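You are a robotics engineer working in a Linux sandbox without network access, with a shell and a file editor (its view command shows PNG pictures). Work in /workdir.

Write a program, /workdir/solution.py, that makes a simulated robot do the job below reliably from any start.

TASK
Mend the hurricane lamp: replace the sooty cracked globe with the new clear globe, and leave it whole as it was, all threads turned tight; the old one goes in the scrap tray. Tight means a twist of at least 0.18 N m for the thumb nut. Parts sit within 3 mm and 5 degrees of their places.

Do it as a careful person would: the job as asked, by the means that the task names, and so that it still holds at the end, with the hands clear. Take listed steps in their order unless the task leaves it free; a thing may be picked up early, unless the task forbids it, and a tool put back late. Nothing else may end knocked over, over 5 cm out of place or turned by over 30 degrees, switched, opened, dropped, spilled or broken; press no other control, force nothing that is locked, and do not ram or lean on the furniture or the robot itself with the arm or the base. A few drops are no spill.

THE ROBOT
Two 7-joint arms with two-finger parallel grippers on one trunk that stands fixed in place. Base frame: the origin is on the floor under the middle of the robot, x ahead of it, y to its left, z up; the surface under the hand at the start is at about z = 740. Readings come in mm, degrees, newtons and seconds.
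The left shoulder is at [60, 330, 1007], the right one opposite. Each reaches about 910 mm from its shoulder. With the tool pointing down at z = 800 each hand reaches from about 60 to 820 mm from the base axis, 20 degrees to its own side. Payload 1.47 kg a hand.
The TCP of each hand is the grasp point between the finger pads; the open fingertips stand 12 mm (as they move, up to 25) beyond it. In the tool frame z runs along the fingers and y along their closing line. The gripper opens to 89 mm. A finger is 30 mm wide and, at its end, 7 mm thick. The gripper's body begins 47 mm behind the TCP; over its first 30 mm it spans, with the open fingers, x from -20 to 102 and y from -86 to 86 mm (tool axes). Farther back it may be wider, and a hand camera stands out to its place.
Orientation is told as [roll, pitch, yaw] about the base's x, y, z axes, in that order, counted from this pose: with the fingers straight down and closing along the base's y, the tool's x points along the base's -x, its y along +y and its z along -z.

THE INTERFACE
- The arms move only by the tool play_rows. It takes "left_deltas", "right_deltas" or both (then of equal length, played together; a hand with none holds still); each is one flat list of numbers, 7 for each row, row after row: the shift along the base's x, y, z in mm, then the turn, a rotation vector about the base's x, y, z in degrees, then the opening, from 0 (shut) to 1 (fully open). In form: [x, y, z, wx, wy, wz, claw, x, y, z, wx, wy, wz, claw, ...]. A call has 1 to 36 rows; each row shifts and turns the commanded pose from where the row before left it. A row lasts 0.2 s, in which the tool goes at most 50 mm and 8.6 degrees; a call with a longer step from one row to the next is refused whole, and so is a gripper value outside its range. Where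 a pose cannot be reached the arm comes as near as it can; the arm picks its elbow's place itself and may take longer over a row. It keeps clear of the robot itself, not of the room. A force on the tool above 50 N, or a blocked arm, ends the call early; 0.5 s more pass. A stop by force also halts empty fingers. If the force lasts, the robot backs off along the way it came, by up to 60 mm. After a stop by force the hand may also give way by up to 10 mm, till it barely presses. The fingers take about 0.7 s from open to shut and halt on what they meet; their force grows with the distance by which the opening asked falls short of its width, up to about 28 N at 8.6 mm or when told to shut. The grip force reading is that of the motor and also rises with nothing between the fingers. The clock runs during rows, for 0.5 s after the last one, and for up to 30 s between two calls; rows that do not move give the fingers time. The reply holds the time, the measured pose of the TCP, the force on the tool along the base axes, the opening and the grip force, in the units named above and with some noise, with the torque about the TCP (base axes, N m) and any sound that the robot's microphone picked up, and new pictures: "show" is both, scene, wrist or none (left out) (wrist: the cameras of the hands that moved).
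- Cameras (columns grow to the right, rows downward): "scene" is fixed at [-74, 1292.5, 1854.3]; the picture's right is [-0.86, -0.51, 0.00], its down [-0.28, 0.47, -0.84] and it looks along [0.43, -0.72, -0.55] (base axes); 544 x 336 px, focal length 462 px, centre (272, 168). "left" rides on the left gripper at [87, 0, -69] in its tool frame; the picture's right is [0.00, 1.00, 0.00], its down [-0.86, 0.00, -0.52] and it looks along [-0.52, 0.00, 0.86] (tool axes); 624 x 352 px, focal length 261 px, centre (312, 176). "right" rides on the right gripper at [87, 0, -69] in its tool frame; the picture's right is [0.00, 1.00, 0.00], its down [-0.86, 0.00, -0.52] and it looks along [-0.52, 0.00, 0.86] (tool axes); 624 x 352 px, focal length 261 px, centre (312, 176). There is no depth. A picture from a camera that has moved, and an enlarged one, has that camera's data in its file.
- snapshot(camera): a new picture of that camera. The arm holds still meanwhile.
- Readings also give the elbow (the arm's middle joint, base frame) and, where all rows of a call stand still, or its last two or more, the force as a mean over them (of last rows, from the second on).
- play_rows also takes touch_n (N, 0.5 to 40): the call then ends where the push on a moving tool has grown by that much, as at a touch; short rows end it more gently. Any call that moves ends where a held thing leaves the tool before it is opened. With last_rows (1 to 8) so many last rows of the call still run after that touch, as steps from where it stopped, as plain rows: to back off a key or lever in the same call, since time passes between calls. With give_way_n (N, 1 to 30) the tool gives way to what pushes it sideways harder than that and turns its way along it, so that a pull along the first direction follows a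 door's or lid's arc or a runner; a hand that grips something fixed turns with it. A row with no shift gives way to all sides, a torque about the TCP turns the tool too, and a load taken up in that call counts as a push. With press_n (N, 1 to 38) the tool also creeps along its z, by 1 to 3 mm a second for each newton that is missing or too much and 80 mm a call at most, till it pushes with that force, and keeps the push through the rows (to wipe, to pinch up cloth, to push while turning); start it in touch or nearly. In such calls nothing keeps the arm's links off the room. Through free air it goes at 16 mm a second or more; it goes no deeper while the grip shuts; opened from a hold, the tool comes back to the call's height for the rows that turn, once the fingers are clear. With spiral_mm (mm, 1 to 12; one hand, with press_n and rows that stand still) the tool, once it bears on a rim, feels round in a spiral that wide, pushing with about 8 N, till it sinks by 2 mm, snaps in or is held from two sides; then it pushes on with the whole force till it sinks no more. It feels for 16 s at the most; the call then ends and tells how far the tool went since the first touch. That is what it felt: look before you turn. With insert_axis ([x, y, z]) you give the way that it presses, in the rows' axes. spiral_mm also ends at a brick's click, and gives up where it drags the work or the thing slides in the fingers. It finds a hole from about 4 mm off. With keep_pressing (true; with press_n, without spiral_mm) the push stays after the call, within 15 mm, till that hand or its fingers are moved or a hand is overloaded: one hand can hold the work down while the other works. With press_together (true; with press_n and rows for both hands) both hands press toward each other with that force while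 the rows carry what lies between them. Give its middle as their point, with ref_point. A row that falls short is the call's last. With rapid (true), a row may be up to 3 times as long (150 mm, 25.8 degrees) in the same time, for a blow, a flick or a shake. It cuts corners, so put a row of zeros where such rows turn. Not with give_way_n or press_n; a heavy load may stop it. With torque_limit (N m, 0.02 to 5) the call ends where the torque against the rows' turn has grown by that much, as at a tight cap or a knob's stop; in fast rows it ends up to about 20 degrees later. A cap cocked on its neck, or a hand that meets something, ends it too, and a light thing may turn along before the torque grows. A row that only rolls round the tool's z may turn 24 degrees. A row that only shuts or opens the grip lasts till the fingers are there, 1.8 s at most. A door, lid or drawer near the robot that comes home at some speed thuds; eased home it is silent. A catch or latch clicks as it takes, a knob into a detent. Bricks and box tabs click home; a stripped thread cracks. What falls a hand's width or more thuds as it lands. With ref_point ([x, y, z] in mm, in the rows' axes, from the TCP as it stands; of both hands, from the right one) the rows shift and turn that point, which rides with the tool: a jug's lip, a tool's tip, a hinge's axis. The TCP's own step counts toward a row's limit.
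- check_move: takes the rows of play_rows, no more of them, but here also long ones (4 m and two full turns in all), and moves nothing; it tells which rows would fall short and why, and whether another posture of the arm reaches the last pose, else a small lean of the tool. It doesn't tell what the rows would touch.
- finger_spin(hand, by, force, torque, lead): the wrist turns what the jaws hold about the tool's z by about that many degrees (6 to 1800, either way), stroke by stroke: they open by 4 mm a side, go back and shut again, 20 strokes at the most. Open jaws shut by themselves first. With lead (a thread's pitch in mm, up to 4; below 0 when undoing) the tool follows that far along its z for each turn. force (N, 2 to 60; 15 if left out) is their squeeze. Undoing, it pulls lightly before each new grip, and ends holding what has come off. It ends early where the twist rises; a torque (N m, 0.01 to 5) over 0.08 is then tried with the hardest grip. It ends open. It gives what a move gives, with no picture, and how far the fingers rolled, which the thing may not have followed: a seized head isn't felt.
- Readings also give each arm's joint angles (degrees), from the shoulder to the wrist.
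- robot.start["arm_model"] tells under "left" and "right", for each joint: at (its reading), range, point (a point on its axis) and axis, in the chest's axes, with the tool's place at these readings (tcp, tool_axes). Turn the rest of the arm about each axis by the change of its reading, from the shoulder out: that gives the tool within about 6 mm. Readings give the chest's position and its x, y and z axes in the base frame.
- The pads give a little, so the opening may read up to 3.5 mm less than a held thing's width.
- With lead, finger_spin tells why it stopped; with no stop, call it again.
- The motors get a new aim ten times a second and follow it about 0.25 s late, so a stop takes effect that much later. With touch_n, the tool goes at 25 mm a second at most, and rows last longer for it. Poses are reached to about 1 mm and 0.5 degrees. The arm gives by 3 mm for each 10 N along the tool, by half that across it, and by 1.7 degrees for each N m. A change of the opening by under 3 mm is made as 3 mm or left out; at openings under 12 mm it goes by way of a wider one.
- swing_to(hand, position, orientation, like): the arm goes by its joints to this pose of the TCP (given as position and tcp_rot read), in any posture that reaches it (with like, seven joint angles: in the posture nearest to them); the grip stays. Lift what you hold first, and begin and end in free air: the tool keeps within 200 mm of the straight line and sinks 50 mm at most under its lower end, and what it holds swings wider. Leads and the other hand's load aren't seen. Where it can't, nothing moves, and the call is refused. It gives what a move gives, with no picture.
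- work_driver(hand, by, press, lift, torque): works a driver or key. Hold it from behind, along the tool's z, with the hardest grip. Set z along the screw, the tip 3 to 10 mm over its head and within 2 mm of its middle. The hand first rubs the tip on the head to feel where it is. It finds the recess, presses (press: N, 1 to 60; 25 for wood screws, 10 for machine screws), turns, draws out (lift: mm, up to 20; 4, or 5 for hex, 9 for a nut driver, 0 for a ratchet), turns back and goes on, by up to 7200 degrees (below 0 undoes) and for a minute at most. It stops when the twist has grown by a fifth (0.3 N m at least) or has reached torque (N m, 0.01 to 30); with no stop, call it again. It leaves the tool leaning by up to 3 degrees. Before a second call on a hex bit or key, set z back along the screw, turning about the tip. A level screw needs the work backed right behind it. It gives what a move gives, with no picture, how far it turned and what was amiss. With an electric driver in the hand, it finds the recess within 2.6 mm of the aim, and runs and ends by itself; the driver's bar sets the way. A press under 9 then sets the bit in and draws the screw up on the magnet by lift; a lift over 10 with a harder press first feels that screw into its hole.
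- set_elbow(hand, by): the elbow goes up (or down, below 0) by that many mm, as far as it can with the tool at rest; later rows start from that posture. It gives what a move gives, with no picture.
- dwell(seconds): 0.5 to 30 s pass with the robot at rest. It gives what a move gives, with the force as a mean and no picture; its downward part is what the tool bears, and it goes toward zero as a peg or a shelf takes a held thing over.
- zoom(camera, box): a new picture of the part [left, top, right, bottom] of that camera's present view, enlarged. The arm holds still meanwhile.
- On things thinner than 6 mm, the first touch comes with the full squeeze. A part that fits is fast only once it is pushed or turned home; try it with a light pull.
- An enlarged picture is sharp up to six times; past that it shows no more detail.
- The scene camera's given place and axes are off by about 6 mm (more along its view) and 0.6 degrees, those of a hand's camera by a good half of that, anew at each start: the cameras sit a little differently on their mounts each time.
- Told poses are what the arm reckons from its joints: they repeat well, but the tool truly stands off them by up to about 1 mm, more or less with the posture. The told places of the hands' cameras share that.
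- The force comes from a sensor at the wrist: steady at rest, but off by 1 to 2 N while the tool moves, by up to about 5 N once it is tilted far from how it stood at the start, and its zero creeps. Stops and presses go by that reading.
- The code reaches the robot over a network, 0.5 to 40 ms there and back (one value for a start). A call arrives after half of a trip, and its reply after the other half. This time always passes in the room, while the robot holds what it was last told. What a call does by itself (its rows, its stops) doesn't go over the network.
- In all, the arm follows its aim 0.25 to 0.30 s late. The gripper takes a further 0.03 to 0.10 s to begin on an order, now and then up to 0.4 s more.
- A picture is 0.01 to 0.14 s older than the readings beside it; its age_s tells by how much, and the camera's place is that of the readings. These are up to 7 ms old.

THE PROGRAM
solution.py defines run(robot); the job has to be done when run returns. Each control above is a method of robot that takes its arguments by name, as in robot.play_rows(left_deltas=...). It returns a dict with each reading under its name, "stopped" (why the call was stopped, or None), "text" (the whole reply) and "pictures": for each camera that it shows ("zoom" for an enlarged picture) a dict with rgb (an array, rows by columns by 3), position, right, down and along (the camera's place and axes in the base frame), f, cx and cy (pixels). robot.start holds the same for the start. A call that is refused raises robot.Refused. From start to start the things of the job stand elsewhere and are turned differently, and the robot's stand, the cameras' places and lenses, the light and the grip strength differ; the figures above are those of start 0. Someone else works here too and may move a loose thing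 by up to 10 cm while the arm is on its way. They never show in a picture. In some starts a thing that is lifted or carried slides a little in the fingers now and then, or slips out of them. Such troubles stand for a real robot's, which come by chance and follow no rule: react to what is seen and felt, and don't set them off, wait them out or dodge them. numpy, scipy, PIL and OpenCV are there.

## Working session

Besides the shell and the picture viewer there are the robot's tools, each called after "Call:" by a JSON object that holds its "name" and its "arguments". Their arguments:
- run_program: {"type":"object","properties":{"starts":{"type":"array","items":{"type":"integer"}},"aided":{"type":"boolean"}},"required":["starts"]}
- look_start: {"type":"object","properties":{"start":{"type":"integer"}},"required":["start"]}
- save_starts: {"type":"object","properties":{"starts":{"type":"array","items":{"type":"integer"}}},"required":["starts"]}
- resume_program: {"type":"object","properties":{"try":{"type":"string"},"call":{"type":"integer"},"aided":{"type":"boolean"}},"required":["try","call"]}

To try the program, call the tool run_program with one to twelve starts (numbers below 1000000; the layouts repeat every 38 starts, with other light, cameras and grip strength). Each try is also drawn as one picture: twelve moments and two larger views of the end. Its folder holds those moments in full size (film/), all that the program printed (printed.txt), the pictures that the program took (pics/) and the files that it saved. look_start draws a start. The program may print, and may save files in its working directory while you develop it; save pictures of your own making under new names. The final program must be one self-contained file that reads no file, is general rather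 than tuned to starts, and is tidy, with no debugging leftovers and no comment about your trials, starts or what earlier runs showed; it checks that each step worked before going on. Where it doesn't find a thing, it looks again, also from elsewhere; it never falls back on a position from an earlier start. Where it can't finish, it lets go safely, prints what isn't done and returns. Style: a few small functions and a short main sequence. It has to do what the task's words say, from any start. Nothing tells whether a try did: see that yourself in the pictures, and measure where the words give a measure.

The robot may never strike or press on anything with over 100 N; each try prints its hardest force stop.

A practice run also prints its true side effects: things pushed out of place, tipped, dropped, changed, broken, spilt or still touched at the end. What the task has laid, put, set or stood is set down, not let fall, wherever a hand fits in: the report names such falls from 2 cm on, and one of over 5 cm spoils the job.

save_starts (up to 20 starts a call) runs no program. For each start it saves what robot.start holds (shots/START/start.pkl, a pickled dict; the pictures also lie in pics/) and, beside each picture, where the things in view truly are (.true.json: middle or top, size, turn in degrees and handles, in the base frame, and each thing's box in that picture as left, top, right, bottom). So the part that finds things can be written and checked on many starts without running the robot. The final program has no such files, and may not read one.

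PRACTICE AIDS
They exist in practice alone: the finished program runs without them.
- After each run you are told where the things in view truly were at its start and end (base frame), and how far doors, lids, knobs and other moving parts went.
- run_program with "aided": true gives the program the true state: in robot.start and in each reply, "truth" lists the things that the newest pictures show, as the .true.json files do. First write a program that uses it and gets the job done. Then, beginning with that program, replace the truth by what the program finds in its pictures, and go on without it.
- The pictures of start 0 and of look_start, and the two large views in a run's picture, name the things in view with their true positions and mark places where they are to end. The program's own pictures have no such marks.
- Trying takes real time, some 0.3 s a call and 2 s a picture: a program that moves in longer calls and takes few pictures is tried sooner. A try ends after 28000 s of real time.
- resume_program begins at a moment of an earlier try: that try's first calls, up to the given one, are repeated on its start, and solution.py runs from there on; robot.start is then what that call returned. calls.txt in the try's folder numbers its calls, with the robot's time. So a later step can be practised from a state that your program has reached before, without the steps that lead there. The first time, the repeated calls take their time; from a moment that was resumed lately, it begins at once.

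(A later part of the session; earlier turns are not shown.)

```bash
cd /workdir; cat > tab.py <<'E'
import json,pickle,glob
for s in range(38):
    th={}
    for c in ['scene','left','right']:
        for t in json.load(open(f'shots/{s}/pics/000_{c}.true.json'))['things']:
            th.setdefault((t['name'],tuple(t.get('centre',t.get('top')))),[t,''])[1]+=c[0]
    d=pickle.load(open(f'shots/{s}/start.pkl','rb'))
    print(s,'L',d['left_position'],'R',d['right_position'],'scene',d['pictures']['scene']['position'],d['pictures']['left']['f'],d['pictures']['right']['f'])
    for k in sorted(th):
        t,c=th[k]; print('    ',k[0],k[1],t['size'],t['yaw'],t.get('foot_top_z'),c)
E
python3 tab.py
```

```text
0 L [363.9, 286.9, 1124.3] R [390.4, -33.2, 1090.6] scene [ -74.  1292.5 1854.3] 261.2 261.2
     clear globe (505.0, 8.0, 795.0) [77.0, 77.0, 110.0] -102.0 [740.0, 850.0] slr
     lamp crown (490.0, 167.0, 934.0) [160.0, 67.0, 72.0] -62.0 [898.0, 970.0] slr
     lamp tank (490.0, 167.0, 831.0) [154.0, 128.0, 182.0] -62.0 [740.0, 922.0] slr
     scrap tray (722.0, -61.0, 744.0) [134.0, 134.0] -85.0 None slr
     sooty cracked globe (490.0, 167.0, 851.0) [77.0, 77.0, 110.0] -62.0 [796.0, 906.0] slr
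     thumb nut (458.0, 227.0, 918.0) [26.0, 26.0, 14.0] -62.0 [911.0, 925.0] slr
     thumb nut (521.0, 107.0, 918.0) [26.0, 26.0, 14.0] -62.0 [911.0, 925.0] slr
1 L [386.8, 407.9, 1126.8] R [319.4, -20.6, 1144.4] scene [ 227.5 -594.  1448.9] 261.2 261.2
     clear globe (415.0, 76.0, 795.0) [77.0, 77.0, 110.0] 170.0 [740.0, 850.0] slr
     lamp crown (596.0, 248.0, 934.0) [160.0, 67.0, 72.0] -40.0 [898.0, 970.0] slr
     lamp tank (596.0, 248.0, 831.0) [154.0, 128.0, 182.0] -40.0 [740.0, 922.0] slr
     scrap tray (684.0, -8.0, 744.0) [134.0, 134.0] 163.0 None slr
     sooty cracked globe (596.0, 248.0, 851.0) [77.0, 77.0, 110.0] -40.0 [796.0, 906.0] slr
     thumb nut (544.0, 292.0, 918.0) [26.0, 26.0, 14.0] -40.0 [911.0, 925.0] slr
     thumb nut (647.0, 204.0, 918.0) [26.0, 26.0, 14.0] -40.0 [911.0, 925.0] slr
2 L [318.6, 227.5, 1139.1] R [382.5, -85.1, 1155.8] scene [ 216.7  638.6 1417.7] 261.2 261.2
     clear globe (544.0, -197.0, 795.0) [77.0, 77.0, 110.0] 33.0 [740.0, 850.0] slr
     lamp crown (584.0, 201.0, 934.0) [160.0, 67.0, 72.0] -71.0 [898.0, 970.0] slr
     lamp tank (584.0, 201.0, 831.0) [154.0, 128.0, 182.0] -71.0 [740.0, 922.0] slr
     scrap tray (522.0, -14.0, 744.0) [134.0, 134.0] -103.0 None slr
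     scrap tray (522.0, -14.0, 752.0) [140.0, 140.0, 25.0] -103.0 [740.0, 765.0] slr
     sooty cracked globe (584.0, 201.0, 851.0) [77.0, 77.0, 110.0] -71.0 [796.0, 906.0] slr
     thumb nut (562.0, 265.0, 918.0) [26.0, 26.0, 14.0] -71.0 [911.0, 925.0] slr
     thumb nut (607.0, 136.0, 918.0) [26.0, 26.0, 14.0] -71.0 [911.0, 925.0] slr
3 L [326.3, 216.7, 1181.3] R [388.8, -47.7, 1092.6] scene [ 254.4 -619.5 1527.8] 261.2 261.2
     clear globe (378.0, -26.0, 795.0) [77.0, 77.0, 110.0] 63.0 [740.0, 850.0] slr
     lamp crown (513.0, 157.0, 934.0) [160.0, 67.0, 72.0] -129.0 [898.0, 970.0] slr
     lamp tank (513.0, 157.0, 831.0) [154.0, 128.0, 182.0] -129.0 [740.0, 922.0] slr
     scrap tray (603.0, -135.0, 744.0) [134.0, 134.0] -148.0 None slr
     scrap tray (603.0, -135.0, 752.0) [140.0, 140.0, 25.0] -148.0 [740.0, 765.0] slr
     sooty cracked globe (513.0, 157.0, 851.0) [77.0, 77.0, 110.0] -129.0 [796.0, 906.0] slr
     thumb nut (469.0, 105.0, 918.0) [26.0, 26.0, 14.0] -129.0 [911.0, 925.0] slr
     thumb nut (556.0, 210.0, 918.0) [26.0, 26.0, 14.0] -129.0 [911.0, 925.0] slr
4 L [356.5, 161.3, 1111.0] R [378.0, -101.7, 1116.4] scene [ 461.3  518.8 1635.7] 261.2 261.2
     clear globe (536.0, -64.0, 795.0) [77.0, 77.0, 110.0] 174.0 [740.0, 850.0] slr
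     lamp crown (585.0, 116.0, 934.0) [160.0, 67.0, 72.0] -110.0 [898.0, 970.0] slr
     lamp tank (585.0, 116.0, 831.0) [154.0, 128.0, 182.0] -110.0 [740.0, 922.0] slr
     scrap tray (681.0, -167.0, 744.0) [134.0, 134.0] -9.0 None slr
     sooty cracked globe (585.0, 116.0, 851.0) [77.0, 77.0, 110.0] -110.0 [796.0, 906.0] slr
     thumb nut (562.0, 52.0, 918.0) [26.0, 26.0, 14.0] -110.0 [911.0, 925.0] slr
     thumb nut (609.0, 180.0, 918.0) [26.0, 26.0, 14.0] -110.0 [911.0, 925.0] slr
5 L [294.4, 655.1, 1084.9] R [381.4, -88.3, 1109.3] scene [ 383.1 -326.2 1768.4] 261.2 261.2
     clear globe (600.0, -53.0, 795.0) [77.0, 77.0, 110.0] -53.0 [740.0, 850.0] slr
     lamp crown (613.0, 201.0, 934.0) [160.0, 67.0, 72.0] -35.0 [898.0, 970.0] slr
     lamp tank (613.0, 201.0, 831.0) [154.0, 128.0, 182.0] -35.0 [740.0, 922.0] slr
     scrap tray (835.0, -129.0, 744.0) [134.0, 134.0] -87.0 None slr
     sooty cracked globe (613.0, 201.0, 851.0) [77.0, 77.0, 110.0] -35.0 [796.0, 906.0] slr
     thumb nut (557.0, 240.0, 918.0) [26.0, 26.0, 14.0] -35.0 [911.0, 925.0] slr
     thumb nut (669.0, 162.0, 918.0) [26.0, 26.0, 14.0] -35.0 [911.0, 925.0] slr
6 L [414.7, 205.3, 1095.7] R [364.4, -145.2, 1155.6] scene [ 382.3 -664.9 1497.6] 261.2 261.2
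     clear globe (400.0, -1.0, 795.0) [77.0, 77.0, 110.0] -142.0 [740.0, 850.0] slr
     lamp crown (639.0, 107.0, 934.0) [160.0, 67.0, 72.0] -137.0 [898.0, 970.0] slr
     lamp tank (639.0, 107.0, 831.0) [154.0, 128.0, 182.0] -137.0 [740.0, 922.0] slr
     scrap tray (711.0, -95.0, 744.0) [134.0, 134.0] -77.0 None slr
     sooty cracked globe (639.0, 107.0, 851.0) [77.0, 77.0, 110.0] -137.0 [796.0, 906.0] slr
     thumb nut (590.0, 60.0, 918.0) [26.0, 26.0, 14.0] -137.0 [911.0, 925.0] slr
     thumb nut (689.0, 153.0, 918.0) [26.0, 26.0, 14.0] -137.0 [911.0, 925.0] slr
7 L [395.2, 290.9, 1100.5] R [387.9, -57.2, 1087.9] scene [ 200.  -654.1 1456.9] 261.2 261.2
     clear globe (397.0, -43.0, 795.0) [77.0, 77.0, 110.0] 18.0 [740.0, 850.0] slr
     lamp crown (398.0, 123.0, 934.0) [160.0, 67.0, 72.0] -94.0 [898.0, 970.0] slr
     lamp tank (398.0, 123.0, 831.0) [154.0, 128.0, 182.0] -94.0 [740.0, 922.0] slr
     perch ring (565.0, 470.0, 746.0) [197.0, 197.0, 15.0] -90.0 [739.0, 754.0] slr
     scrap tray (646.0, -149.0, 744.0) [134.0, 134.0] -89.0 None slr
     scrap tray (646.0, -149.0, 752.0) [140.0, 140.0, 25.0] -89.0 [740.0, 765.0] slr
     sooty cracked globe (398.0, 123.0, 851.0) [77.0, 77.0, 110.0] -94.0 [796.0, 906.0] slr
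     thumb nut (393.0, 55.0, 918.0) [26.0, 26.0, 14.0] -94.0 [911.0, 925.0] slr
     thumb nut (402.0, 191.0, 918.0) [26.0, 26.0, 14.0] -94.0 [911.0, 925.0] slr
8 L [368.8, 131.6, 1188.6] R [363.5, -145.5, 1154.8] scene [ 461.4  551.2 1595.6] 261.2 261.2
     clear globe (728.0, 89.0, 795.0) [77.0, 77.0, 110.0] -143.0 [740.0, 850.0] slr
     lamp crown (497.0, 8.0, 934.0) [160.0, 67.0, 72.0] -107.0 [898.0, 970.0] slr
     lamp tank (497.0, 8.0, 831.0) [154.0, 128.0, 182.0] -107.0 [740.0, 922.0] slr
     scrap tray (760.0, -145.0, 744.0) [134.0, 134.0] -76.0 None slr
     sooty cracked globe (497.0, 8.0, 851.0) [77.0, 77.0, 110.0] -107.0 [796.0, 906.0] slr
     thumb nut (477.0, -57.0, 918.0) [26.0, 26.0, 14.0] -107.0 [911.0, 925.0] slr
     thumb nut (518.0, 73.0, 918.0) [26.0, 26.0, 14.0] -107.0 [911.0, 925.0] slr
9 L [341.1, 312.3, 1143.9] R [319.0, 27.5, 1146.6] scene [ 259.3  878.3 1423.5] 261.2 261.2
     clear globe (465.0, 152.0, 795.0) [77.0, 77.0, 110.0] 36.0 [740.0, 850.0] slr
     lamp crown (670.0, 351.0, 934.0) [160.0, 67.0, 72.0] -178.0 [898.0, 970.0] slr
     lamp tank (670.0, 351.0, 831.0) [154.0, 128.0, 182.0] -178.0 [740.0, 922.0] slr
     scrap tray (726.0, 186.0, 744.0) [134.0, 134.0] 88.0 None slr
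     sooty cracked globe (670.0, 351.0, 851.0) [77.0, 77.0, 110.0] -178.0 [796.0, 906.0] slr
     thumb nut (602.0, 348.0, 918.0) [26.0, 26.0, 14.0] -178.0 [911.0, 925.0] slr
     thumb nut (738.0, 353.0, 918.0) [26.0, 26.0, 14.0] -178.0 [911.0, 925.0] slr
10 L [332.6, 207.4, 1133.1] R [384.8, -73.7, 1161.3] scene [ 403.4 -493.5 1487.9] 261.2 261.2
     clear globe (569.0, 36.0, 795.0) [77.0, 77.0, 110.0] 75.0 [740.0, 850.0] slr
     lamp crown (671.0, 213.0, 934.0) [160.0, 67.0, 72.0] -107.0 [898.0, 970.0] slr
     lamp tank (671.0, 213.0, 831.0) [154.0, 128.0, 182.0] -107.0 [740.0, 922.0] slr
     scrap tray (785.0, 2.0, 744.0) [134.0, 134.0] -81.0 None slr
     sooty cracked globe (671.0, 213.0, 851.0) [77.0, 77.0, 110.0] -107.0 [796.0, 906.0] slr
     thumb nut (652.0, 148.0, 918.0) [26.0, 26.0, 14.0] -107.0 [911.0, 925.0] slr
     thumb nut (691.0, 279.0, 918.0) [26.0, 26.0, 14.0] -107.0 [911.0, 925.0] slr
11 L [335.2, 202.3, 1135.8] R [361.1, -149.7, 1117.8] scene [ 203.5 -495.9 1468.8] 261.2 261.2
     clear globe (637.0, -75.0, 795.0) [77.0, 77.0, 110.0] 126.0 [740.0, 850.0] slr
     lamp crown (644.0, 119.0, 934.0) [160.0, 67.0, 72.0] -114.0 [898.0, 970.0] slr
     lamp tank (644.0, 119.0, 831.0) [154.0, 128.0, 182.0] -114.0 [740.0, 922.0] slr
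     scrap tray (788.0, -123.0, 744.0) [134.0, 134.0] -87.0 None slr
     sooty cracked globe (644.0, 119.0, 851.0) [77.0, 77.0, 110.0] -114.0 [796.0, 906.0] slr
     thumb nut (616.0, 57.0, 918.0) [26.0, 26.0, 14.0] -114.0 [911.0, 925.0] slr
     thumb nut (672.0, 181.0, 918.0) [26.0, 26.0, 14.0] -114.0 [911.0, 925.0] slr
12 L [372.5, 275.2, 1129.1] R [386.2, -64.9, 1188.7] scene [ 449.9  685.4 1683.4] 261.2 261.2
     clear globe (445.0, 10.0, 795.0) [77.0, 77.0, 110.0] 164.0 [740.0, 850.0] slr
     lamp crown (583.0, 226.0, 934.0) [160.0, 67.0, 72.0] -63.0 [898.0, 970.0] slr
     lamp tank (583.0, 226.0, 831.0) [154.0, 128.0, 182.0] -63.0 [740.0, 922.0] slr
     scrap tray (658.0, -18.0, 744.0) [134.0, 134.0] 66.0 None slr
     sooty cracked globe (583.0, 226.0, 851.0) [77.0, 77.0, 110.0] -63.0 [796.0, 906.0] slr
     thumb nut (552.0, 287.0, 918.0) [26.0, 26.0, 14.0] -63.0 [911.0, 925.0] slr
     thumb nut (613.0, 166.0, 918.0) [26.0, 26.0, 14.0] -63.0 [911.0, 925.0] slr
13 L [325.5, 218.1, 1140.7] R [385.7, -69.2, 1090.7] scene [ 486.1  814.  1412.1] 261.2 261.2
     clear globe (514.0, -69.0, 795.0) [77.0, 77.0, 110.0] -61.0 [740.0, 850.0] slr
     lamp crown (573.0, 140.0, 934.0) [160.0, 67.0, 72.0] -88.0 [898.0, 970.0] slr
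     lamp tank (573.0, 140.0, 831.0) [154.0, 128.0, 182.0] -88.0 [740.0, 922.0] slr
     scrap tray (678.0, -47.0, 744.0) [134.0, 134.0] -99.0 None slr
     sooty cracked globe (573.0, 140.0, 851.0) [77.0, 77.0, 110.0] -88.0 [796.0, 906.0] slr
     thumb nut (571.0, 208.0, 918.0) [26.0, 26.0, 14.0] -88.0 [911.0, 925.0] slr
     thumb nut (575.0, 72.0, 918.0) [26.0, 26.0, 14.0] -88.0 [911.0, 925.0] slr
14 L [311.7, 237.6, 1169.0] R [385.6, -66.0, 1150.0] scene [ 504.4 -618.3 1406. ] 261.2 261.2
     clear globe (551.0, 26.0, 795.0) [77.0, 77.0, 110.0] -34.0 [740.0, 850.0] slr
     lamp crown (554.0, 176.0, 934.0) [160.0, 67.0, 72.0] -6.0 [898.0, 970.0] slr
     lamp tank (554.0, 176.0, 831.0) [154.0, 128.0, 182.0] -6.0 [740.0, 922.0] slr
     scrap tray (716.0, -25.0, 744.0) [134.0, 134.0] -66.0 None slr
     sooty cracked globe (554.0, 176.0, 851.0) [77.0, 77.0, 110.0] -6.0 [796.0, 906.0] slr
     thumb nut (486.0, 183.0, 918.0) [26.0, 26.0, 14.0] -6.0 [911.0, 925.0] slr
     thumb nut (621.0, 169.0, 918.0) [26.0, 26.0, 14.0] -6.0 [911.0, 925.0] slr
15 L [286.0, 267.0, 1179.0] R [492.1, -88.8, 1087.5] scene [ 602.6 -638.5 1397.5] 261.2 261.2
     clear globe (579.0, -23.0, 795.0) [77.0, 77.0, 110.0] -86.0 [740.0, 850.0] slr
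     lamp crown (599.0, 216.0, 934.0) [160.0, 67.0, 72.0] -29.0 [898.0, 970.0] slr
     lamp tank (599.0, 216.0, 831.0) [154.0, 128.0, 182.0] -29.0 [740.0, 922.0] slr
     scrap tray (742.0, 4.0, 744.0) [134.0, 134.0] 15.0 None slr
     scrap tray (742.0, 4.0, 752.0) [140.0, 140.0, 25.0] 15.0 [740.0, 765.0] slr
     sooty cracked globe (599.0, 216.0, 851.0) [77.0, 77.0, 110.0] -29.0 [796.0, 906.0] slr
     thumb nut (540.0, 249.0, 918.0) [26.0, 26.0, 14.0] -29.0 [911.0, 925.0] slr
     thumb nut (658.0, 183.0, 918.0) [26.0, 26.0, 14.0] -29.0 [911.0, 925.0] slr
16 L [394.3, 359.8, 1084.4] R [380.4, -91.7, 1100.8] scene [ 531.6 -538.9 1564.6] 261.2 261.2
     clear globe (763.0, 126.0, 795.0) [77.0, 77.0, 110.0] -142.0 [740.0, 850.0] slr
     lamp crown (553.0, 186.0, 934.0) [160.0, 67.0, 72.0] -63.0 [898.0, 970.0] slr
     lamp tank (553.0, 186.0, 831.0) [154.0, 128.0, 182.0] -63.0 [740.0, 922.0] slr
     scrap tray (727.0, -50.0, 744.0) [134.0, 134.0] -67.0 None slr
     sooty cracked globe (553.0, 186.0, 851.0) [77.0, 77.0, 110.0] -63.0 [796.0, 906.0] slr
     thumb nut (522.0, 246.0, 918.0) [26.0, 26.0, 14.0] -63.0 [911.0, 925.0] slr
     thumb nut (584.0, 125.0, 918.0) [26.0, 26.0, 14.0] -63.0 [911.0, 925.0] slr
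17 L [307.7, 242.6, 1160.6] R [377.3, -102.7, 1169.9] scene [ 284.5 -541.  1535.5] 261.2 261.2
     clear globe (492.0, 81.0, 795.0) [77.0, 77.0, 110.0] -61.0 [740.0, 850.0] slr
     lamp crown (704.0, 209.0, 934.0) [160.0, 67.0, 72.0] -132.0 [898.0, 970.0] slr
     lamp tank (704.0, 209.0, 831.0) [154.0, 128.0, 182.0] -132.0 [740.0, 922.0] slr
     scrap tray (415.0, -109.0, 744.0) [134.0, 134.0] 80.0 None slr
     scrap tray (415.0, -109.0, 752.0) [140.0, 140.0, 25.0] 80.0 [740.0, 765.0] slr
     sooty cracked globe (704.0, 209.0, 851.0) [77.0, 77.0, 110.0] -132.0 [796.0, 906.0] slr
     thumb nut (658.0, 158.0, 918.0) [26.0, 26.0, 14.0] -132.0 [911.0, 925.0] slr
     thumb nut (749.0, 259.0, 918.0) [26.0, 26.0, 14.0] -132.0 [911.0, 925.0] slr
18 L [381.8, 261.5, 1102.3] R [376.3, -108.6, 1166.0] scene [ 288.9 -492.7 1546.7] 261.2 261.2
     clear globe (534.0, -19.0, 795.0) [77.0, 77.0, 110.0] 135.0 [740.0, 850.0] slr
     lamp crown (572.0, 145.0, 934.0) [160.0, 67.0, 72.0] -88.0 [898.0, 970.0] slr
     lamp tank (572.0, 145.0, 831.0) [154.0, 128.0, 182.0] -88.0 [740.0, 922.0] slr
     scrap tray (767.0, -90.0, 744.0) [134.0, 134.0] 169.0 None slr
     sooty cracked globe (572.0, 145.0, 851.0) [77.0, 77.0, 110.0] -88.0 [796.0, 906.0] slr
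     thumb nut (571.0, 213.0, 918.0) [26.0, 26.0, 14.0] -88.0 [911.0, 925.0] slr
     thumb nut (574.0, 77.0, 918.0) [26.0, 26.0, 14.0] -88.0 [911.0, 925.0] slr
19 L [365.3, 141.0, 1090.6] R [393.3, -243.3, 1097.4] scene [ 365.7 -705.5 1521.2] 261.2 261.2
     clear globe (491.0, -184.0, 795.0) [77.0, 77.0, 110.0] 86.0 [740.0, 850.0] slr
     lamp crown (602.0, 21.0, 934.0) [160.0, 67.0, 72.0] -125.0 [898.0, 970.0] slr
     lamp tank (602.0, 21.0, 831.0) [154.0, 128.0, 182.0] -125.0 [740.0, 922.0] slr
     scrap tray (676.0, -224.0, 744.0) [134.0, 134.0] -93.0 None slr
     sooty cracked globe (602.0, 21.0, 851.0) [77.0, 77.0, 110.0] -125.0 [796.0, 906.0] slr
     thumb nut (563.0, -35.0, 918.0) [26.0, 26.0, 14.0] -125.0 [911.0, 925.0] slr
     thumb nut (641.0, 77.0, 918.0) [26.0, 26.0, 14.0] -125.0 [911.0, 925.0] slr
20 L [351.3, 173.7, 1106.2] R [380.7, -92.3, 1087.2] scene [ 277.7 -599.  1450. ] 261.2 261.2
     clear globe (505.0, -29.0, 795.0) [77.0, 77.0, 110.0] -117.0 [740.0, 850.0] slr
     lamp crown (627.0, 142.0, 934.0) [160.0, 67.0, 72.0] -49.0 [898.0, 970.0] slr
     lamp tank (627.0, 142.0, 831.0) [154.0, 128.0, 182.0] -49.0 [740.0, 922.0] slr
     scrap tray (692.0, -123.0, 744.0) [134.0, 134.0] -87.0 None slr
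     sooty cracked globe (627.0, 142.0, 851.0) [77.0, 77.0, 110.0] -49.0 [796.0, 906.0] slr
     thumb nut (582.0, 193.0, 918.0) [26.0, 26.0, 14.0] -49.0 [911.0, 925.0] slr
     thumb nut (672.0, 91.0, 918.0) [26.0, 26.0, 14.0] -49.0 [911.0, 925.0] slr
21 L [395.9, 239.4, 1096.8] R [383.1, -80.6, 1134.8] scene [ 117.3 -851.5 1552.6] 261.2 261.2
     clear globe (450.0, 2.0, 795.0) [77.0, 77.0, 110.0] -80.0 [740.0, 850.0] slr
     lamp crown (576.0, 185.0, 934.0) [160.0, 67.0, 72.0] -88.0 [898.0, 970.0] slr
     lamp tank (576.0, 185.0, 831.0) [154.0, 128.0, 182.0] -88.0 [740.0, 922.0] slr
     scrap tray (670.0, 8.0, 744.0) [134.0, 134.0] -80.0 None slr
     sooty cracked globe (576.0, 185.0, 851.0) [77.0, 77.0, 110.0] -88.0 [796.0, 906.0] slr
     thumb nut (574.0, 252.0, 918.0) [26.0, 26.0, 14.0] -88.0 [911.0, 925.0] slr
     thumb nut (578.0, 117.0, 918.0) [26.0, 26.0, 14.0] -88.0 [911.0, 925.0] slr
22 L [348.0, 180.9, 1144.1] R [369.8, -129.0, 1150.4] scene [ 182.7 -527.6 1427.4] 261.2 261.2
     clear globe (597.0, -112.0, 795.0) [77.0, 77.0, 110.0] 11.0 [740.0, 850.0] slr
     lamp crown (595.0, 72.0, 934.0) [160.0, 67.0, 72.0] -93.0 [898.0, 970.0] slr
     lamp tank (595.0, 72.0, 831.0) [154.0, 128.0, 182.0] -93.0 [740.0, 922.0] slr
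     scrap tray (776.0, -92.0, 744.0) [134.0, 134.0] -60.0 None slr
     sooty cracked globe (595.0, 72.0, 851.0) [77.0, 77.0, 110.0] -93.0 [796.0, 906.0] slr
     thumb nut (592.0, 4.0, 918.0) [26.0, 26.0, 14.0] -93.0 [911.0, 925.0] slr
     thumb nut (598.0, 140.0, 918.0) [26.0, 26.0, 14.0] -93.0 [911.0, 925.0] slr
23 L [380.9, 263.3, 1081.5] R [373.8, -116.9, 1093.0] scene [ 389.7 -652.4 1399.8] 261.2 261.2
     clear globe (494.0, -11.0, 795.0) [77.0, 77.0, 110.0] 168.0 [740.0, 850.0] slr
     lamp crown (658.0, 150.0, 934.0) [160.0, 67.0, 72.0] -62.0 [898.0, 970.0] slr
     lamp tank (658.0, 150.0, 831.0) [154.0, 128.0, 182.0] -62.0 [740.0, 922.0] slr
     scrap tray (711.0, -110.0, 744.0) [134.0, 134.0] -89.0 None slr
     sooty cracked globe (658.0, 150.0, 851.0) [77.0, 77.0, 110.0] -62.0 [796.0, 906.0] slr
     thumb nut (627.0, 211.0, 918.0) [26.0, 26.0, 14.0] -62.0 [911.0, 925.0] slr
     thumb nut (690.0, 90.0, 918.0) [26.0, 26.0, 14.0] -62.0 [911.0, 925.0] slr
24 L [360.4, 290.4, 1107.2] R [495.5, -76.3, 1106.7] scene [ 303.3  719.3 1592.6] 261.2 261.2
     clear globe (474.0, -10.0, 795.0) [77.0, 77.0, 110.0] 179.0 [740.0, 850.0] slr
     lamp crown (629.0, 234.0, 934.0) [160.0, 67.0, 72.0] -95.0 [898.0, 970.0] slr
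     lamp tank (629.0, 234.0, 831.0) [154.0, 128.0, 182.0] -95.0 [740.0, 922.0] slr
     scrap tray (795.0, -49.0, 744.0) [134.0, 134.0] 67.0 None slr
     sooty cracked globe (629.0, 234.0, 851.0) [77.0, 77.0, 110.0] -95.0 [796.0, 906.0] slr
     thumb nut (623.0, 166.0, 918.0) [26.0, 26.0, 14.0] -95.0 [911.0, 925.0] slr
     thumb nut (636.0, 301.0, 918.0) [26.0, 26.0, 14.0] -95.0 [911.0, 925.0] slr
25 L [341.7, 191.2, 1140.6] R [375.1, -111.9, 1147.8] scene [ 313.6  653.9 1629.8] 261.2 261.2
     clear globe (541.0, -38.0, 795.0) [77.0, 77.0, 110.0] 52.0 [740.0, 850.0] slr
     lamp crown (480.0, 140.0, 934.0) [160.0, 67.0, 72.0] -90.0 [898.0, 970.0] slr
     lamp tank (480.0, 140.0, 831.0) [154.0, 128.0, 182.0] -90.0 [740.0, 922.0] slr
     scrap tray (690.0, 44.0, 744.0) [134.0, 134.0] 7.0 None slr
     sooty cracked globe (480.0, 140.0, 851.0) [77.0, 77.0, 110.0] -90.0 [796.0, 906.0] slr
     thumb nut (480.0, 208.0, 918.0) [26.0, 26.0, 14.0] -90.0 [911.0, 925.0] slr
     thumb nut (481.0, 72.0, 918.0) [26.0, 26.0, 14.0] -90.0 [911.0, 925.0] slr
26 L [418.9, 419.3, 1106.7] R [317.6, -43.0, 1171.3] scene [ 199.6 -532.3 1920.6] 261.2 261.2
     clear globe (547.0, -67.0, 795.0) [77.0, 77.0, 110.0] 11.0 [740.0, 850.0] slr
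     lamp crown (588.0, 301.0, 934.0) [160.0, 67.0, 72.0] -114.0 [898.0, 970.0] slr
     lamp tank (588.0, 301.0, 831.0) [154.0, 128.0, 182.0] -114.0 [740.0, 922.0] slr
     scrap tray (749.0, -53.0, 744.0) [134.0, 134.0] -93.0 None slr
     sooty cracked globe (588.0, 301.0, 851.0) [77.0, 77.0, 110.0] -114.0 [796.0, 906.0] slr
     thumb nut (561.0, 238.0, 918.0) [26.0, 26.0, 14.0] -114.0 [911.0, 925.0] slr
     thumb nut (615.0, 363.0, 918.0) [26.0, 26.0, 14.0] -114.0 [911.0, 925.0] slr
27 L [366.2, 139.0, 1181.7] R [360.9, -152.9, 1094.9] scene [ 238.9 -653.2 1949. ] 261.2 261.2
     clear globe (469.0, -129.0, 795.0) [77.0, 77.0, 110.0] 170.0 [740.0, 850.0] slr
     lamp crown (671.0, 66.0, 934.0) [160.0, 67.0, 72.0] -113.0 [898.0, 970.0] slr
     lamp tank (671.0, 66.0, 831.0) [154.0, 128.0, 182.0] -113.0 [740.0, 922.0] slr
     scrap tray (699.0, -142.0, 744.0) [134.0, 134.0] -104.0 None slr
     sooty cracked globe (671.0, 66.0, 851.0) [77.0, 77.0, 110.0] -113.0 [796.0, 906.0] slr
     thumb nut (645.0, 3.0, 918.0) [26.0, 26.0, 14.0] -113.0 [911.0, 925.0] slr
     thumb nut (698.0, 129.0, 918.0) [26.0, 26.0, 14.0] -113.0 [911.0, 925.0] slr
28 L [420.7, 192.3, 1083.4] R [372.8, -120.3, 1127.4] scene [  21.2 -842.6 1619.7] 261.2 261.2
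     clear globe (551.0, -98.0, 795.0) [77.0, 77.0, 110.0] 152.0 [740.0, 850.0] slr
     lamp crown (672.0, 84.0, 934.0) [160.0, 67.0, 72.0] -106.0 [898.0, 970.0] slr
     lamp tank (672.0, 84.0, 831.0) [154.0, 128.0, 182.0] -106.0 [740.0, 922.0] slr
     scrap tray (754.0, -172.0, 744.0) [134.0, 134.0] -91.0 None slr
     sooty cracked globe (672.0, 84.0, 851.0) [77.0, 77.0, 110.0] -106.0 [796.0, 906.0] slr
     thumb nut (653.0, 19.0, 918.0) [26.0, 26.0, 14.0] -106.0 [911.0, 925.0] slr
     thumb nut (691.0, 149.0, 918.0) [26.0, 26.0, 14.0] -106.0 [911.0, 925.0] slr
29 L [318.2, 228.0, 1163.3] R [379.6, -95.1, 1111.1] scene [ 416.5  817.  1547. ] 261.2 261.2
     clear globe (350.0, -17.0, 795.0) [77.0, 77.0, 110.0] -41.0 [740.0, 850.0] slr
     lamp crown (590.0, 159.0, 934.0) [160.0, 67.0, 72.0] -114.0 [898.0, 970.0] slr
     lamp tank (590.0, 159.0, 831.0) [154.0, 128.0, 182.0] -114.0 [740.0, 922.0] slr
     scrap tray (656.0, -37.0, 744.0) [134.0, 134.0] -83.0 None slr
     sooty cracked globe (590.0, 159.0, 851.0) [77.0, 77.0, 110.0] -114.0 [796.0, 906.0] slr
     thumb nut (562.0, 97.0, 918.0) [26.0, 26.0, 14.0] -114.0 [911.0, 925.0] slr
     thumb nut (618.0, 221.0, 918.0) [26.0, 26.0, 14.0] -114.0 [911.0, 925.0] slr
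30 L [340.0, 313.4, 1113.8] R [463.0, 0.5, 1081.8] scene [ 318.6  714.4 1581.1] 261.2 261.2
     clear globe (510.0, 26.0, 795.0) [77.0, 77.0, 110.0] -105.0 [740.0, 850.0] slr
     lamp crown (654.0, 287.0, 934.0) [160.0, 67.0, 72.0] -96.0 [898.0, 970.0] slr
     lamp tank (654.0, 287.0, 831.0) [154.0, 128.0, 182.0] -96.0 [740.0, 922.0] slr
     scrap tray (731.0, 23.0, 744.0) [134.0, 134.0] -83.0 None slr
     scrap tray (731.0, 23.0, 752.0) [140.0, 140.0, 25.0] -83.0 [740.0, 765.0] slr
     sooty cracked globe (654.0, 287.0, 851.0) [77.0, 77.0, 110.0] -96.0 [796.0, 906.0] slr
     thumb nut (647.0, 219.0, 918.0) [26.0, 26.0, 14.0] -96.0 [911.0, 925.0] slr
     thumb nut (660.0, 354.0, 918.0) [26.0, 26.0, 14.0] -96.0 [911.0, 925.0] slr
31 L [354.4, 166.8, 1189.2] R [348.9, -178.4, 1138.6] scene [ 201.5 -727.8 1396.2] 261.2 261.2
     clear globe (378.0, -46.0, 795.0) [77.0, 77.0, 110.0] 136.0 [740.0, 850.0] slr
     lamp crown (597.0, 44.0, 934.0) [160.0, 67.0, 72.0] -96.0 [898.0, 970.0] slr
     lamp tank (597.0, 44.0, 831.0) [154.0, 128.0, 182.0] -96.0 [740.0, 922.0] slr
     scrap tray (623.0, -166.0, 744.0) [134.0, 134.0] -70.0 None slr
     sooty cracked globe (597.0, 44.0, 851.0) [77.0, 77.0, 110.0] -96.0 [796.0, 906.0] slr
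     thumb nut (590.0, -24.0, 918.0) [26.0, 26.0, 14.0] -96.0 [911.0, 925.0] slr
     thumb nut (604.0, 112.0, 918.0) [26.0, 26.0, 14.0] -96.0 [911.0, 925.0] slr
32 L [345.2, 308.1, 1161.4] R [391.1, -22.2, 1164.1] scene [ 523.2 -390.5 1618. ] 261.2 261.2
     clear globe (606.0, 121.0, 795.0) [77.0, 77.0, 110.0] -77.0 [740.0, 850.0] slr
     lamp crown (559.0, 273.0, 934.0) [160.0, 67.0, 72.0] -85.0 [898.0, 970.0] slr
     lamp tank (559.0, 273.0, 831.0) [154.0, 128.0, 182.0] -85.0 [740.0, 922.0] slr
     scrap tray (794.0, 56.0, 744.0) [134.0, 134.0] -103.0 None slr
     sooty cracked globe (559.0, 273.0, 851.0) [77.0, 77.0, 110.0] -85.0 [796.0, 906.0] slr
     thumb nut (553.0, 341.0, 918.0) [26.0, 26.0, 14.0] -85.0 [911.0, 925.0] slr
     thumb nut (565.0, 205.0, 918.0) [26.0, 26.0, 14.0] -85.0 [911.0, 925.0] slr
33 L [360.8, 290.1, 1151.1] R [317.2, -43.1, 1152.0] scene [ 200.7  778.4 1488.1] 261.2 261.2
     clear globe (421.0, 67.0, 795.0) [77.0, 77.0, 110.0] 79.0 [740.0, 850.0] slr
     lamp crown (647.0, 290.0, 934.0) [160.0, 67.0, 72.0] -52.0 [898.0, 970.0] slr
     lamp tank (647.0, 290.0, 831.0) [154.0, 128.0, 182.0] -52.0 [740.0, 922.0] slr
     scrap tray (654.0, 25.0, 744.0) [134.0, 134.0] -1.0 None slr
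     sooty cracked globe (647.0, 290.0, 851.0) [77.0, 77.0, 110.0] -52.0 [796.0, 906.0] slr
     thumb nut (605.0, 343.0, 918.0) [26.0, 26.0, 14.0] -52.0 [911.0, 925.0] slr
     thumb nut (689.0, 236.0, 918.0) [26.0, 26.0, 14.0] -52.0 [911.0, 925.0] slr
34 L [355.5, 296.2, 1151.1] R [319.1, -29.1, 1152.6] scene [ 190.9  814.3 1437.7] 261.2 261.2
     clear globe (383.0, 39.0, 795.0) [77.0, 77.0, 110.0] -93.0 [740.0, 850.0] slr
     lamp crown (417.0, 201.0, 934.0) [160.0, 67.0, 72.0] -44.0 [898.0, 970.0] slr
     lamp tank (417.0, 201.0, 831.0) [154.0, 128.0, 182.0] -44.0 [740.0, 922.0] slr
     scrap tray (604.0, -49.0, 744.0) [134.0, 134.0] -74.0 None slr
     sooty cracked globe (417.0, 201.0, 851.0) [77.0, 77.0, 110.0] -44.0 [796.0, 906.0] slr
     thumb nut (368.0, 248.0, 918.0) [26.0, 26.0, 14.0] -44.0 [911.0, 925.0] slr
     thumb nut (466.0, 154.0, 918.0) [26.0, 26.0, 14.0] -44.0 [911.0, 925.0] slr
35 L [324.8, 218.6, 1175.5] R [457.3, -70.4, 1162.8] scene [ 433.7  765.  1507. ] 261.2 261.2
     clear globe (416.0, -38.0, 795.0) [77.0, 77.0, 110.0] -11.0 [740.0, 850.0] slr
     lamp crown (543.0, 189.0, 934.0) [160.0, 67.0, 72.0] -53.0 [898.0, 970.0] slr
     lamp tank (543.0, 189.0, 831.0) [154.0, 128.0, 182.0] -53.0 [740.0, 922.0] slr
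     scrap tray (658.0, -76.0, 744.0) [134.0, 134.0] -50.0 None slr
     sooty cracked globe (543.0, 189.0, 851.0) [77.0, 77.0, 110.0] -53.0 [796.0, 906.0] slr
     thumb nut (501.0, 243.0, 918.0) [26.0, 26.0, 14.0] -53.0 [911.0, 925.0] slr
     thumb nut (584.0, 135.0, 918.0) [26.0, 26.0, 14.0] -53.0 [911.0, 925.0] slr
36 L [426.4, 370.8, 1086.4] R [382.1, -86.8, 1084.7] scene [ 476.4  673.1 1586.9] 261.2 261.2
     clear globe (545.0, -8.0, 795.0) [77.0, 77.0, 110.0] -21.0 [740.0, 850.0] slr
     lamp crown (611.0, 227.0, 934.0) [160.0, 67.0, 72.0] -135.0 [898.0, 970.0] slr
     lamp tank (611.0, 227.0, 831.0) [154.0, 128.0, 182.0] -135.0 [740.0, 922.0] slr
     perch ring (615.0, 570.0, 746.0) [197.0, 197.0, 15.0] -90.0 [739.0, 754.0] slr
     scrap tray (696.0, -58.0, 744.0) [134.0, 134.0] -87.0 None slr
     sooty cracked globe (611.0, 227.0, 851.0) [77.0, 77.0, 110.0] -135.0 [796.0, 906.0] slr
     thumb nut (563.0, 179.0, 918.0) [26.0, 26.0, 14.0] -135.0 [911.0, 925.0] slr
     thumb nut (659.0, 276.0, 918.0) [26.0, 26.0, 14.0] -135.0 [911.0, 925.0] slr
37 L [358.2, 293.0, 1130.2] R [389.3, -46.2, 1184.6] scene [ 476.4 -418.  1551. ] 261.2 261.2
     clear globe (693.0, 134.0, 795.0) [77.0, 77.0, 110.0] -5.0 [740.0, 850.0] slr
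     lamp crown (673.0, 292.0, 934.0) [160.0, 67.0, 72.0] -73.0 [898.0, 970.0] slr
     lamp tank (673.0, 292.0, 831.0) [154.0, 128.0, 182.0] -73.0 [740.0, 922.0] slr
     scrap tray (741.0, -6.0, 744.0) [134.0, 134.0] -88.0 None slr
     sooty cracked globe (673.0, 292.0, 851.0) [77.0, 77.0, 110.0] -73.0 [796.0, 906.0] slr
     thumb nut (654.0, 357.0, 918.0) [26.0, 26.0, 14.0] -73.0 [911.0, 925.0] slr
     thumb nut (693.0, 227.0, 918.0) [26.0, 26.0, 14.0] -73.0 [911.0, 925.0] slr
```

```bash
cd /workdir; mkdir -p v; cat > mont.py <<'E'
import sys
from PIL import Image, ImageDraw
def mont(files,out,cols=3,scale=1.0):
    ims=[Image.open(f).convert('RGB') for f in files]
    w=int(max(i.width for i in ims)*scale);h=int(max(i.height for i in ims)*scale)
    rows=(len(ims)+cols-1)//cols
    M=Image.new('RGB',(w*cols,h*rows))
    for k,(i,f) in enumerate(zip(ims,files)):
        i=i.resize((int(i.width*scale),int(i.height*scale)),Image.LANCZOS)
        ImageDraw.Draw(i).text((2,2),f[-38:],fill=(255,255,0))
        M.paste(i,((k%cols)*w,(k//cols)*h))
    M.save(out)
if __name__=='__main__':
    mont(sys.argv[4:],sys.argv[1],int(sys.argv[2]),float(sys.argv[3]))
E
python3 mont.py v/a.png 3 1 $(for s in 1 2 3 5 7; do for c in scene left right; do echo shots/$s/pics/000_$c.png; done; done)
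```

```text
(no output)
```

View /workdir/v/a.png

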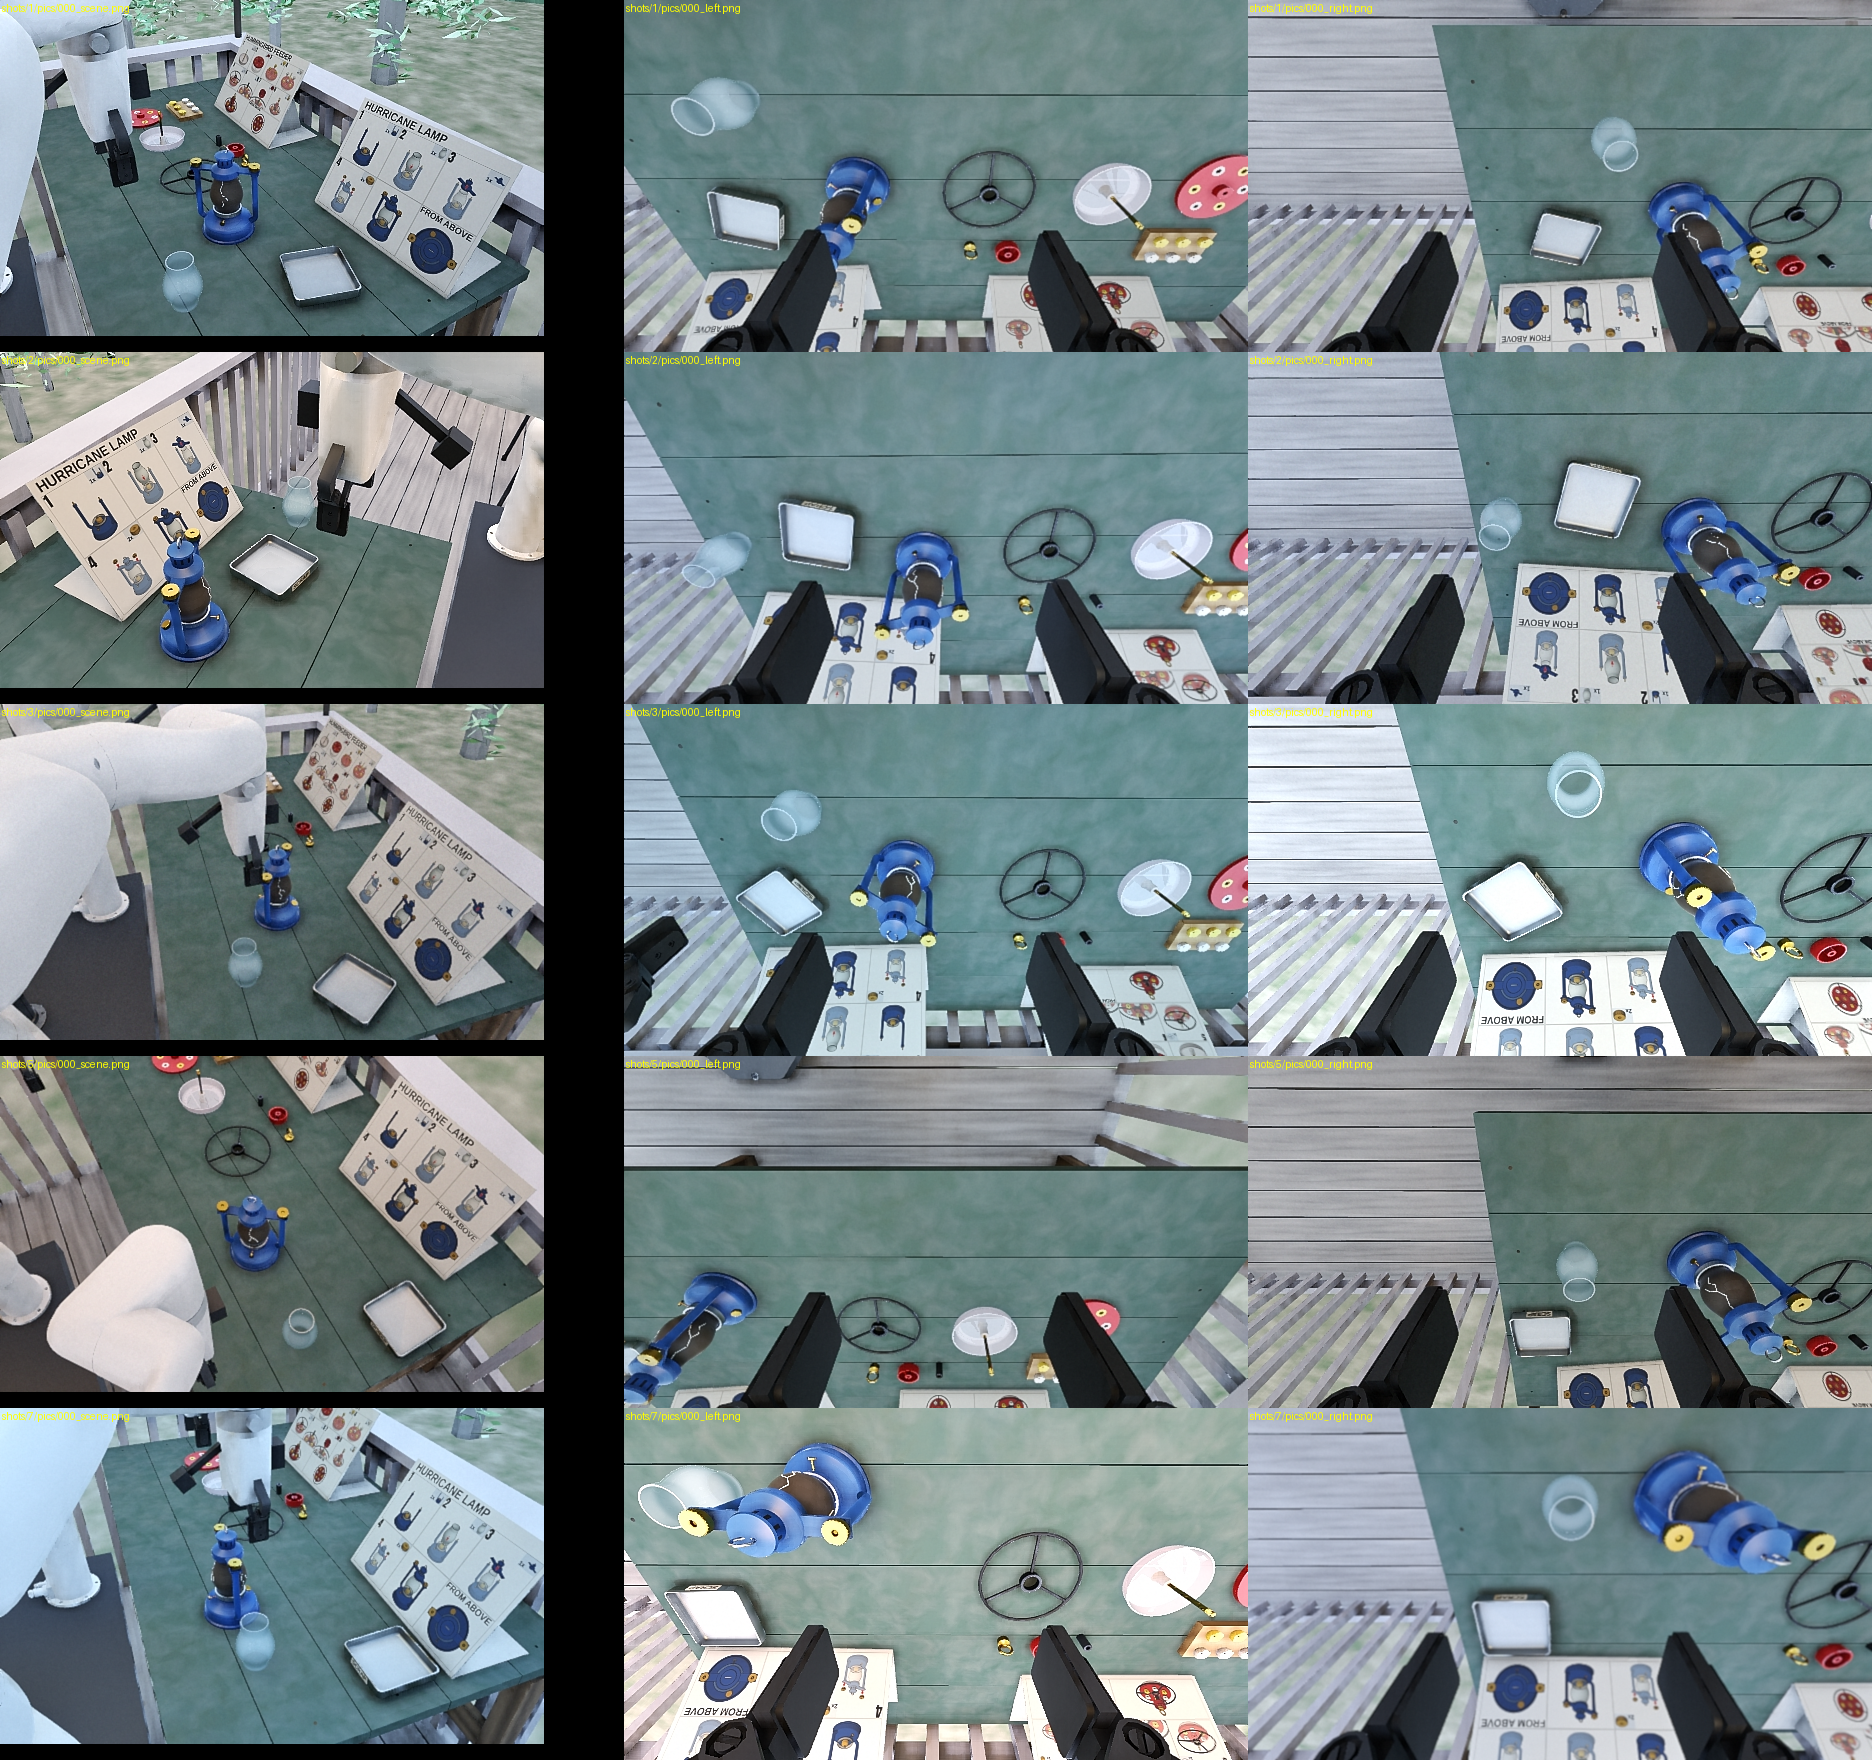

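```bash
cd /workdir; cat > solution.py <<'E'
import numpy as np
from scipy.spatial.transform import Rotation as R
def run(robot):
    s=robot.start
    print(s['truth'])
    robot.zoom(camera='scene',box=[330,90,530,300])
    robot.zoom(camera='scene',box=[180,140,290,250])
    robot.zoom(camera='scene',box=[140,240,230,320])
    robot.zoom(camera='scene',box=[260,230,380,320])
    robot.zoom(camera='scene',box=[350,110,450,180])
    robot.zoom(camera='scene',box=[420,130,520,220])
    robot.zoom(camera='scene',box=[320,160,420,250])
    robot.zoom(camera='scene',box=[390,200,490,290])
    robot.zoom(camera='left',box=[170,140,290,270])
    robot.zoom(camera='right',box=[390,170,540,310])
    r=robot.zoom(camera='scene',box=[90,90,170,200])
    print({k:(v if k!='pictures' else {a:{c:(d.shape if c=='rgb' else d) for c,d in b.items()} for a,b in v.items()}) for k,v in r.items()})
E
```

```text
(no output)
```

Call:
{"name": "run_program", "arguments": {"starts": [1], "aided": true}}

```text
start 1: the program ran to its end; ended at 0 s after 11 calls; force stops 0; side effects: none; picture: runs/004_start1/film.png
truly, at the start (base frame, mm): lamp tank middle [596.0, 248.0, 831.0], turned -40.0 degrees; clear globe middle [415.0, 76.0, 795.0], turned 170.0 degrees; lamp crown middle [596.0, 248.0, 934.0], turned -40.0 degrees; thumb nut middle [544.0, 292.0, 918.0], turned -40.0 degrees; thumb nut middle [647.0, 204.0, 918.0], turned -40.0 degrees; sooty cracked globe middle [596.0, 248.0, 851.0], turned -40.0 degrees; scrap tray top [684.0, -8.0, 744.0], turned 163.0 degrees
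truly, at the end (base frame, mm): lamp tank middle [596.0, 248.0, 831.0], turned -40.0 degrees; clear globe middle [415.0, 76.0, 795.0], turned 170.0 degrees; lamp crown middle [596.0, 248.0, 934.0], turned -40.0 degrees; thumb nut middle [544.0, 292.0, 918.0], turned -40.0 degrees; thumb nut middle [647.0, 204.0, 918.0], turned -40.0 degrees; sooty cracked globe middle [596.0, 248.0, 851.0], turned -40.0 degrees; scrap tray top [684.0, -8.0, 744.0], turned 163.0 degrees
[{'name': 'lamp tank', 'centre': [596.0, 248.0, 831.0], 'size': [154.0, 128.0, 182.0], 'yaw': -40.0, 'tilt': 0, 'foot_top_z': [740.0, 922.0]}, {'name': 'clear globe', 'centre': [415.0, 76.0, 795.0], 'size': [77.0, 77.0, 110.0], 'yaw': 170.0, 'tilt': 0, 'foot_top_z': [740.0, 850.0]}, {'name': 'lamp crown', 'centre': [596.0, 248.0, 934.0], 'size': [160.0, 67.0, 72.0], 'yaw': -40.0, 'tilt': 0, 'foot_top_z': [898.0, 970.0]}, {'name': 'thumb nut', 'centre': [544.0, 292.0, 918.0], 'size': [26.0, 26.0, 14.0], 'yaw': -40.0, 'tilt': 0, 'foot_top_z': [911.0, 925.0]}, {'name': 'thumb nut', 'centre': [647.0, 204.0, 918.0], 'size': [26.0, 26.0, 14.0], 'yaw': -40.0, 'tilt': 0, 'foot_top_z': [911.0, 925.0]}, {'name': 'sooty cracked globe', 'centre': [596.0, 248.0, 851.0], 'size': [77.0, 77.0, 110.0], 'yaw': -40.0, 'tilt': 0, 'foot_top_z': [796.0, 906.0]}, {'name': 'scrap tray', 'top': [684.0, -8.0, 744.0], 'size': [134.0, 134.0], 'yaw': 163.0}]
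{'stopped': None, 'text': '3.05 times; it has an f, cx and cy of its own', '3.05 times; it has an f, cx and cy of its own': '', 'truth': [{'name': 'lamp tank', 'centre': [596.0, 248.0, 831.0], 'size': [154.0, 128.0, 182.0], 'yaw': -40.0, 'tilt': 0, 'foot_top_z': [740.0, 922.0]}, {'name': 'clear globe', 'centre': [415.0, 76.0, 795.0], 'size': [77.0, 77.0, 110.0], 'yaw': 170.0, 'tilt': 0, 'foot_top_z': [740.0, 850.0]}, {'name': 'lamp crown', 'centre': [596.0, 248.0, 934.0], 'size': [160.0, 67.0, 72.0], 'yaw': -40.0, 'tilt': 0, 'foot_top_z': [898.0, 970.0]}, {'name': 'thumb nut', 'centre': [544.0, 292.0, 918.0], 'size': [26.0, 26.0, 14.0], 'yaw': -40.0, 'tilt': 0, 'foot_top_z': [911.0, 925.0]}, {'name': 'thumb nut', 'centre': [647.0, 204.0, 918.0], 'size': [26.0, 26.0, 14.0], 'yaw': -40.0, 'tilt': 0, 'foot_top_z': [911.0, 925.0]}, {'name': 'sooty cracked globe', 'centre': [596.0, 248.0, 851.0], 'size': [77.0, 77.0, 110.0], 'yaw': -40.0, 'tilt': 0, 'foot_top_z': [796.0, 906.0]}, {'name': 'scrap tray', 'top': [684.0, -8.0, 744.0], 'size': [134.0, 134.0], 'yaw': 163.0}], 'pictures': {'zoom': {'position': array([ 227.5, -594. , 1448.9]), 'right': array([ 0.8614, -0.5078,  0.    ]), 'down': array([-0.2577, -0.4371, -0.8617]), 'along': array([ 0.4376,  0.7423, -0.5074]), 'f': 1409.9, 'cx': 705.7, 'cy': 238.3, 'age_s': 0.102, 'rgb': (336, 544, 3)}}}
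```

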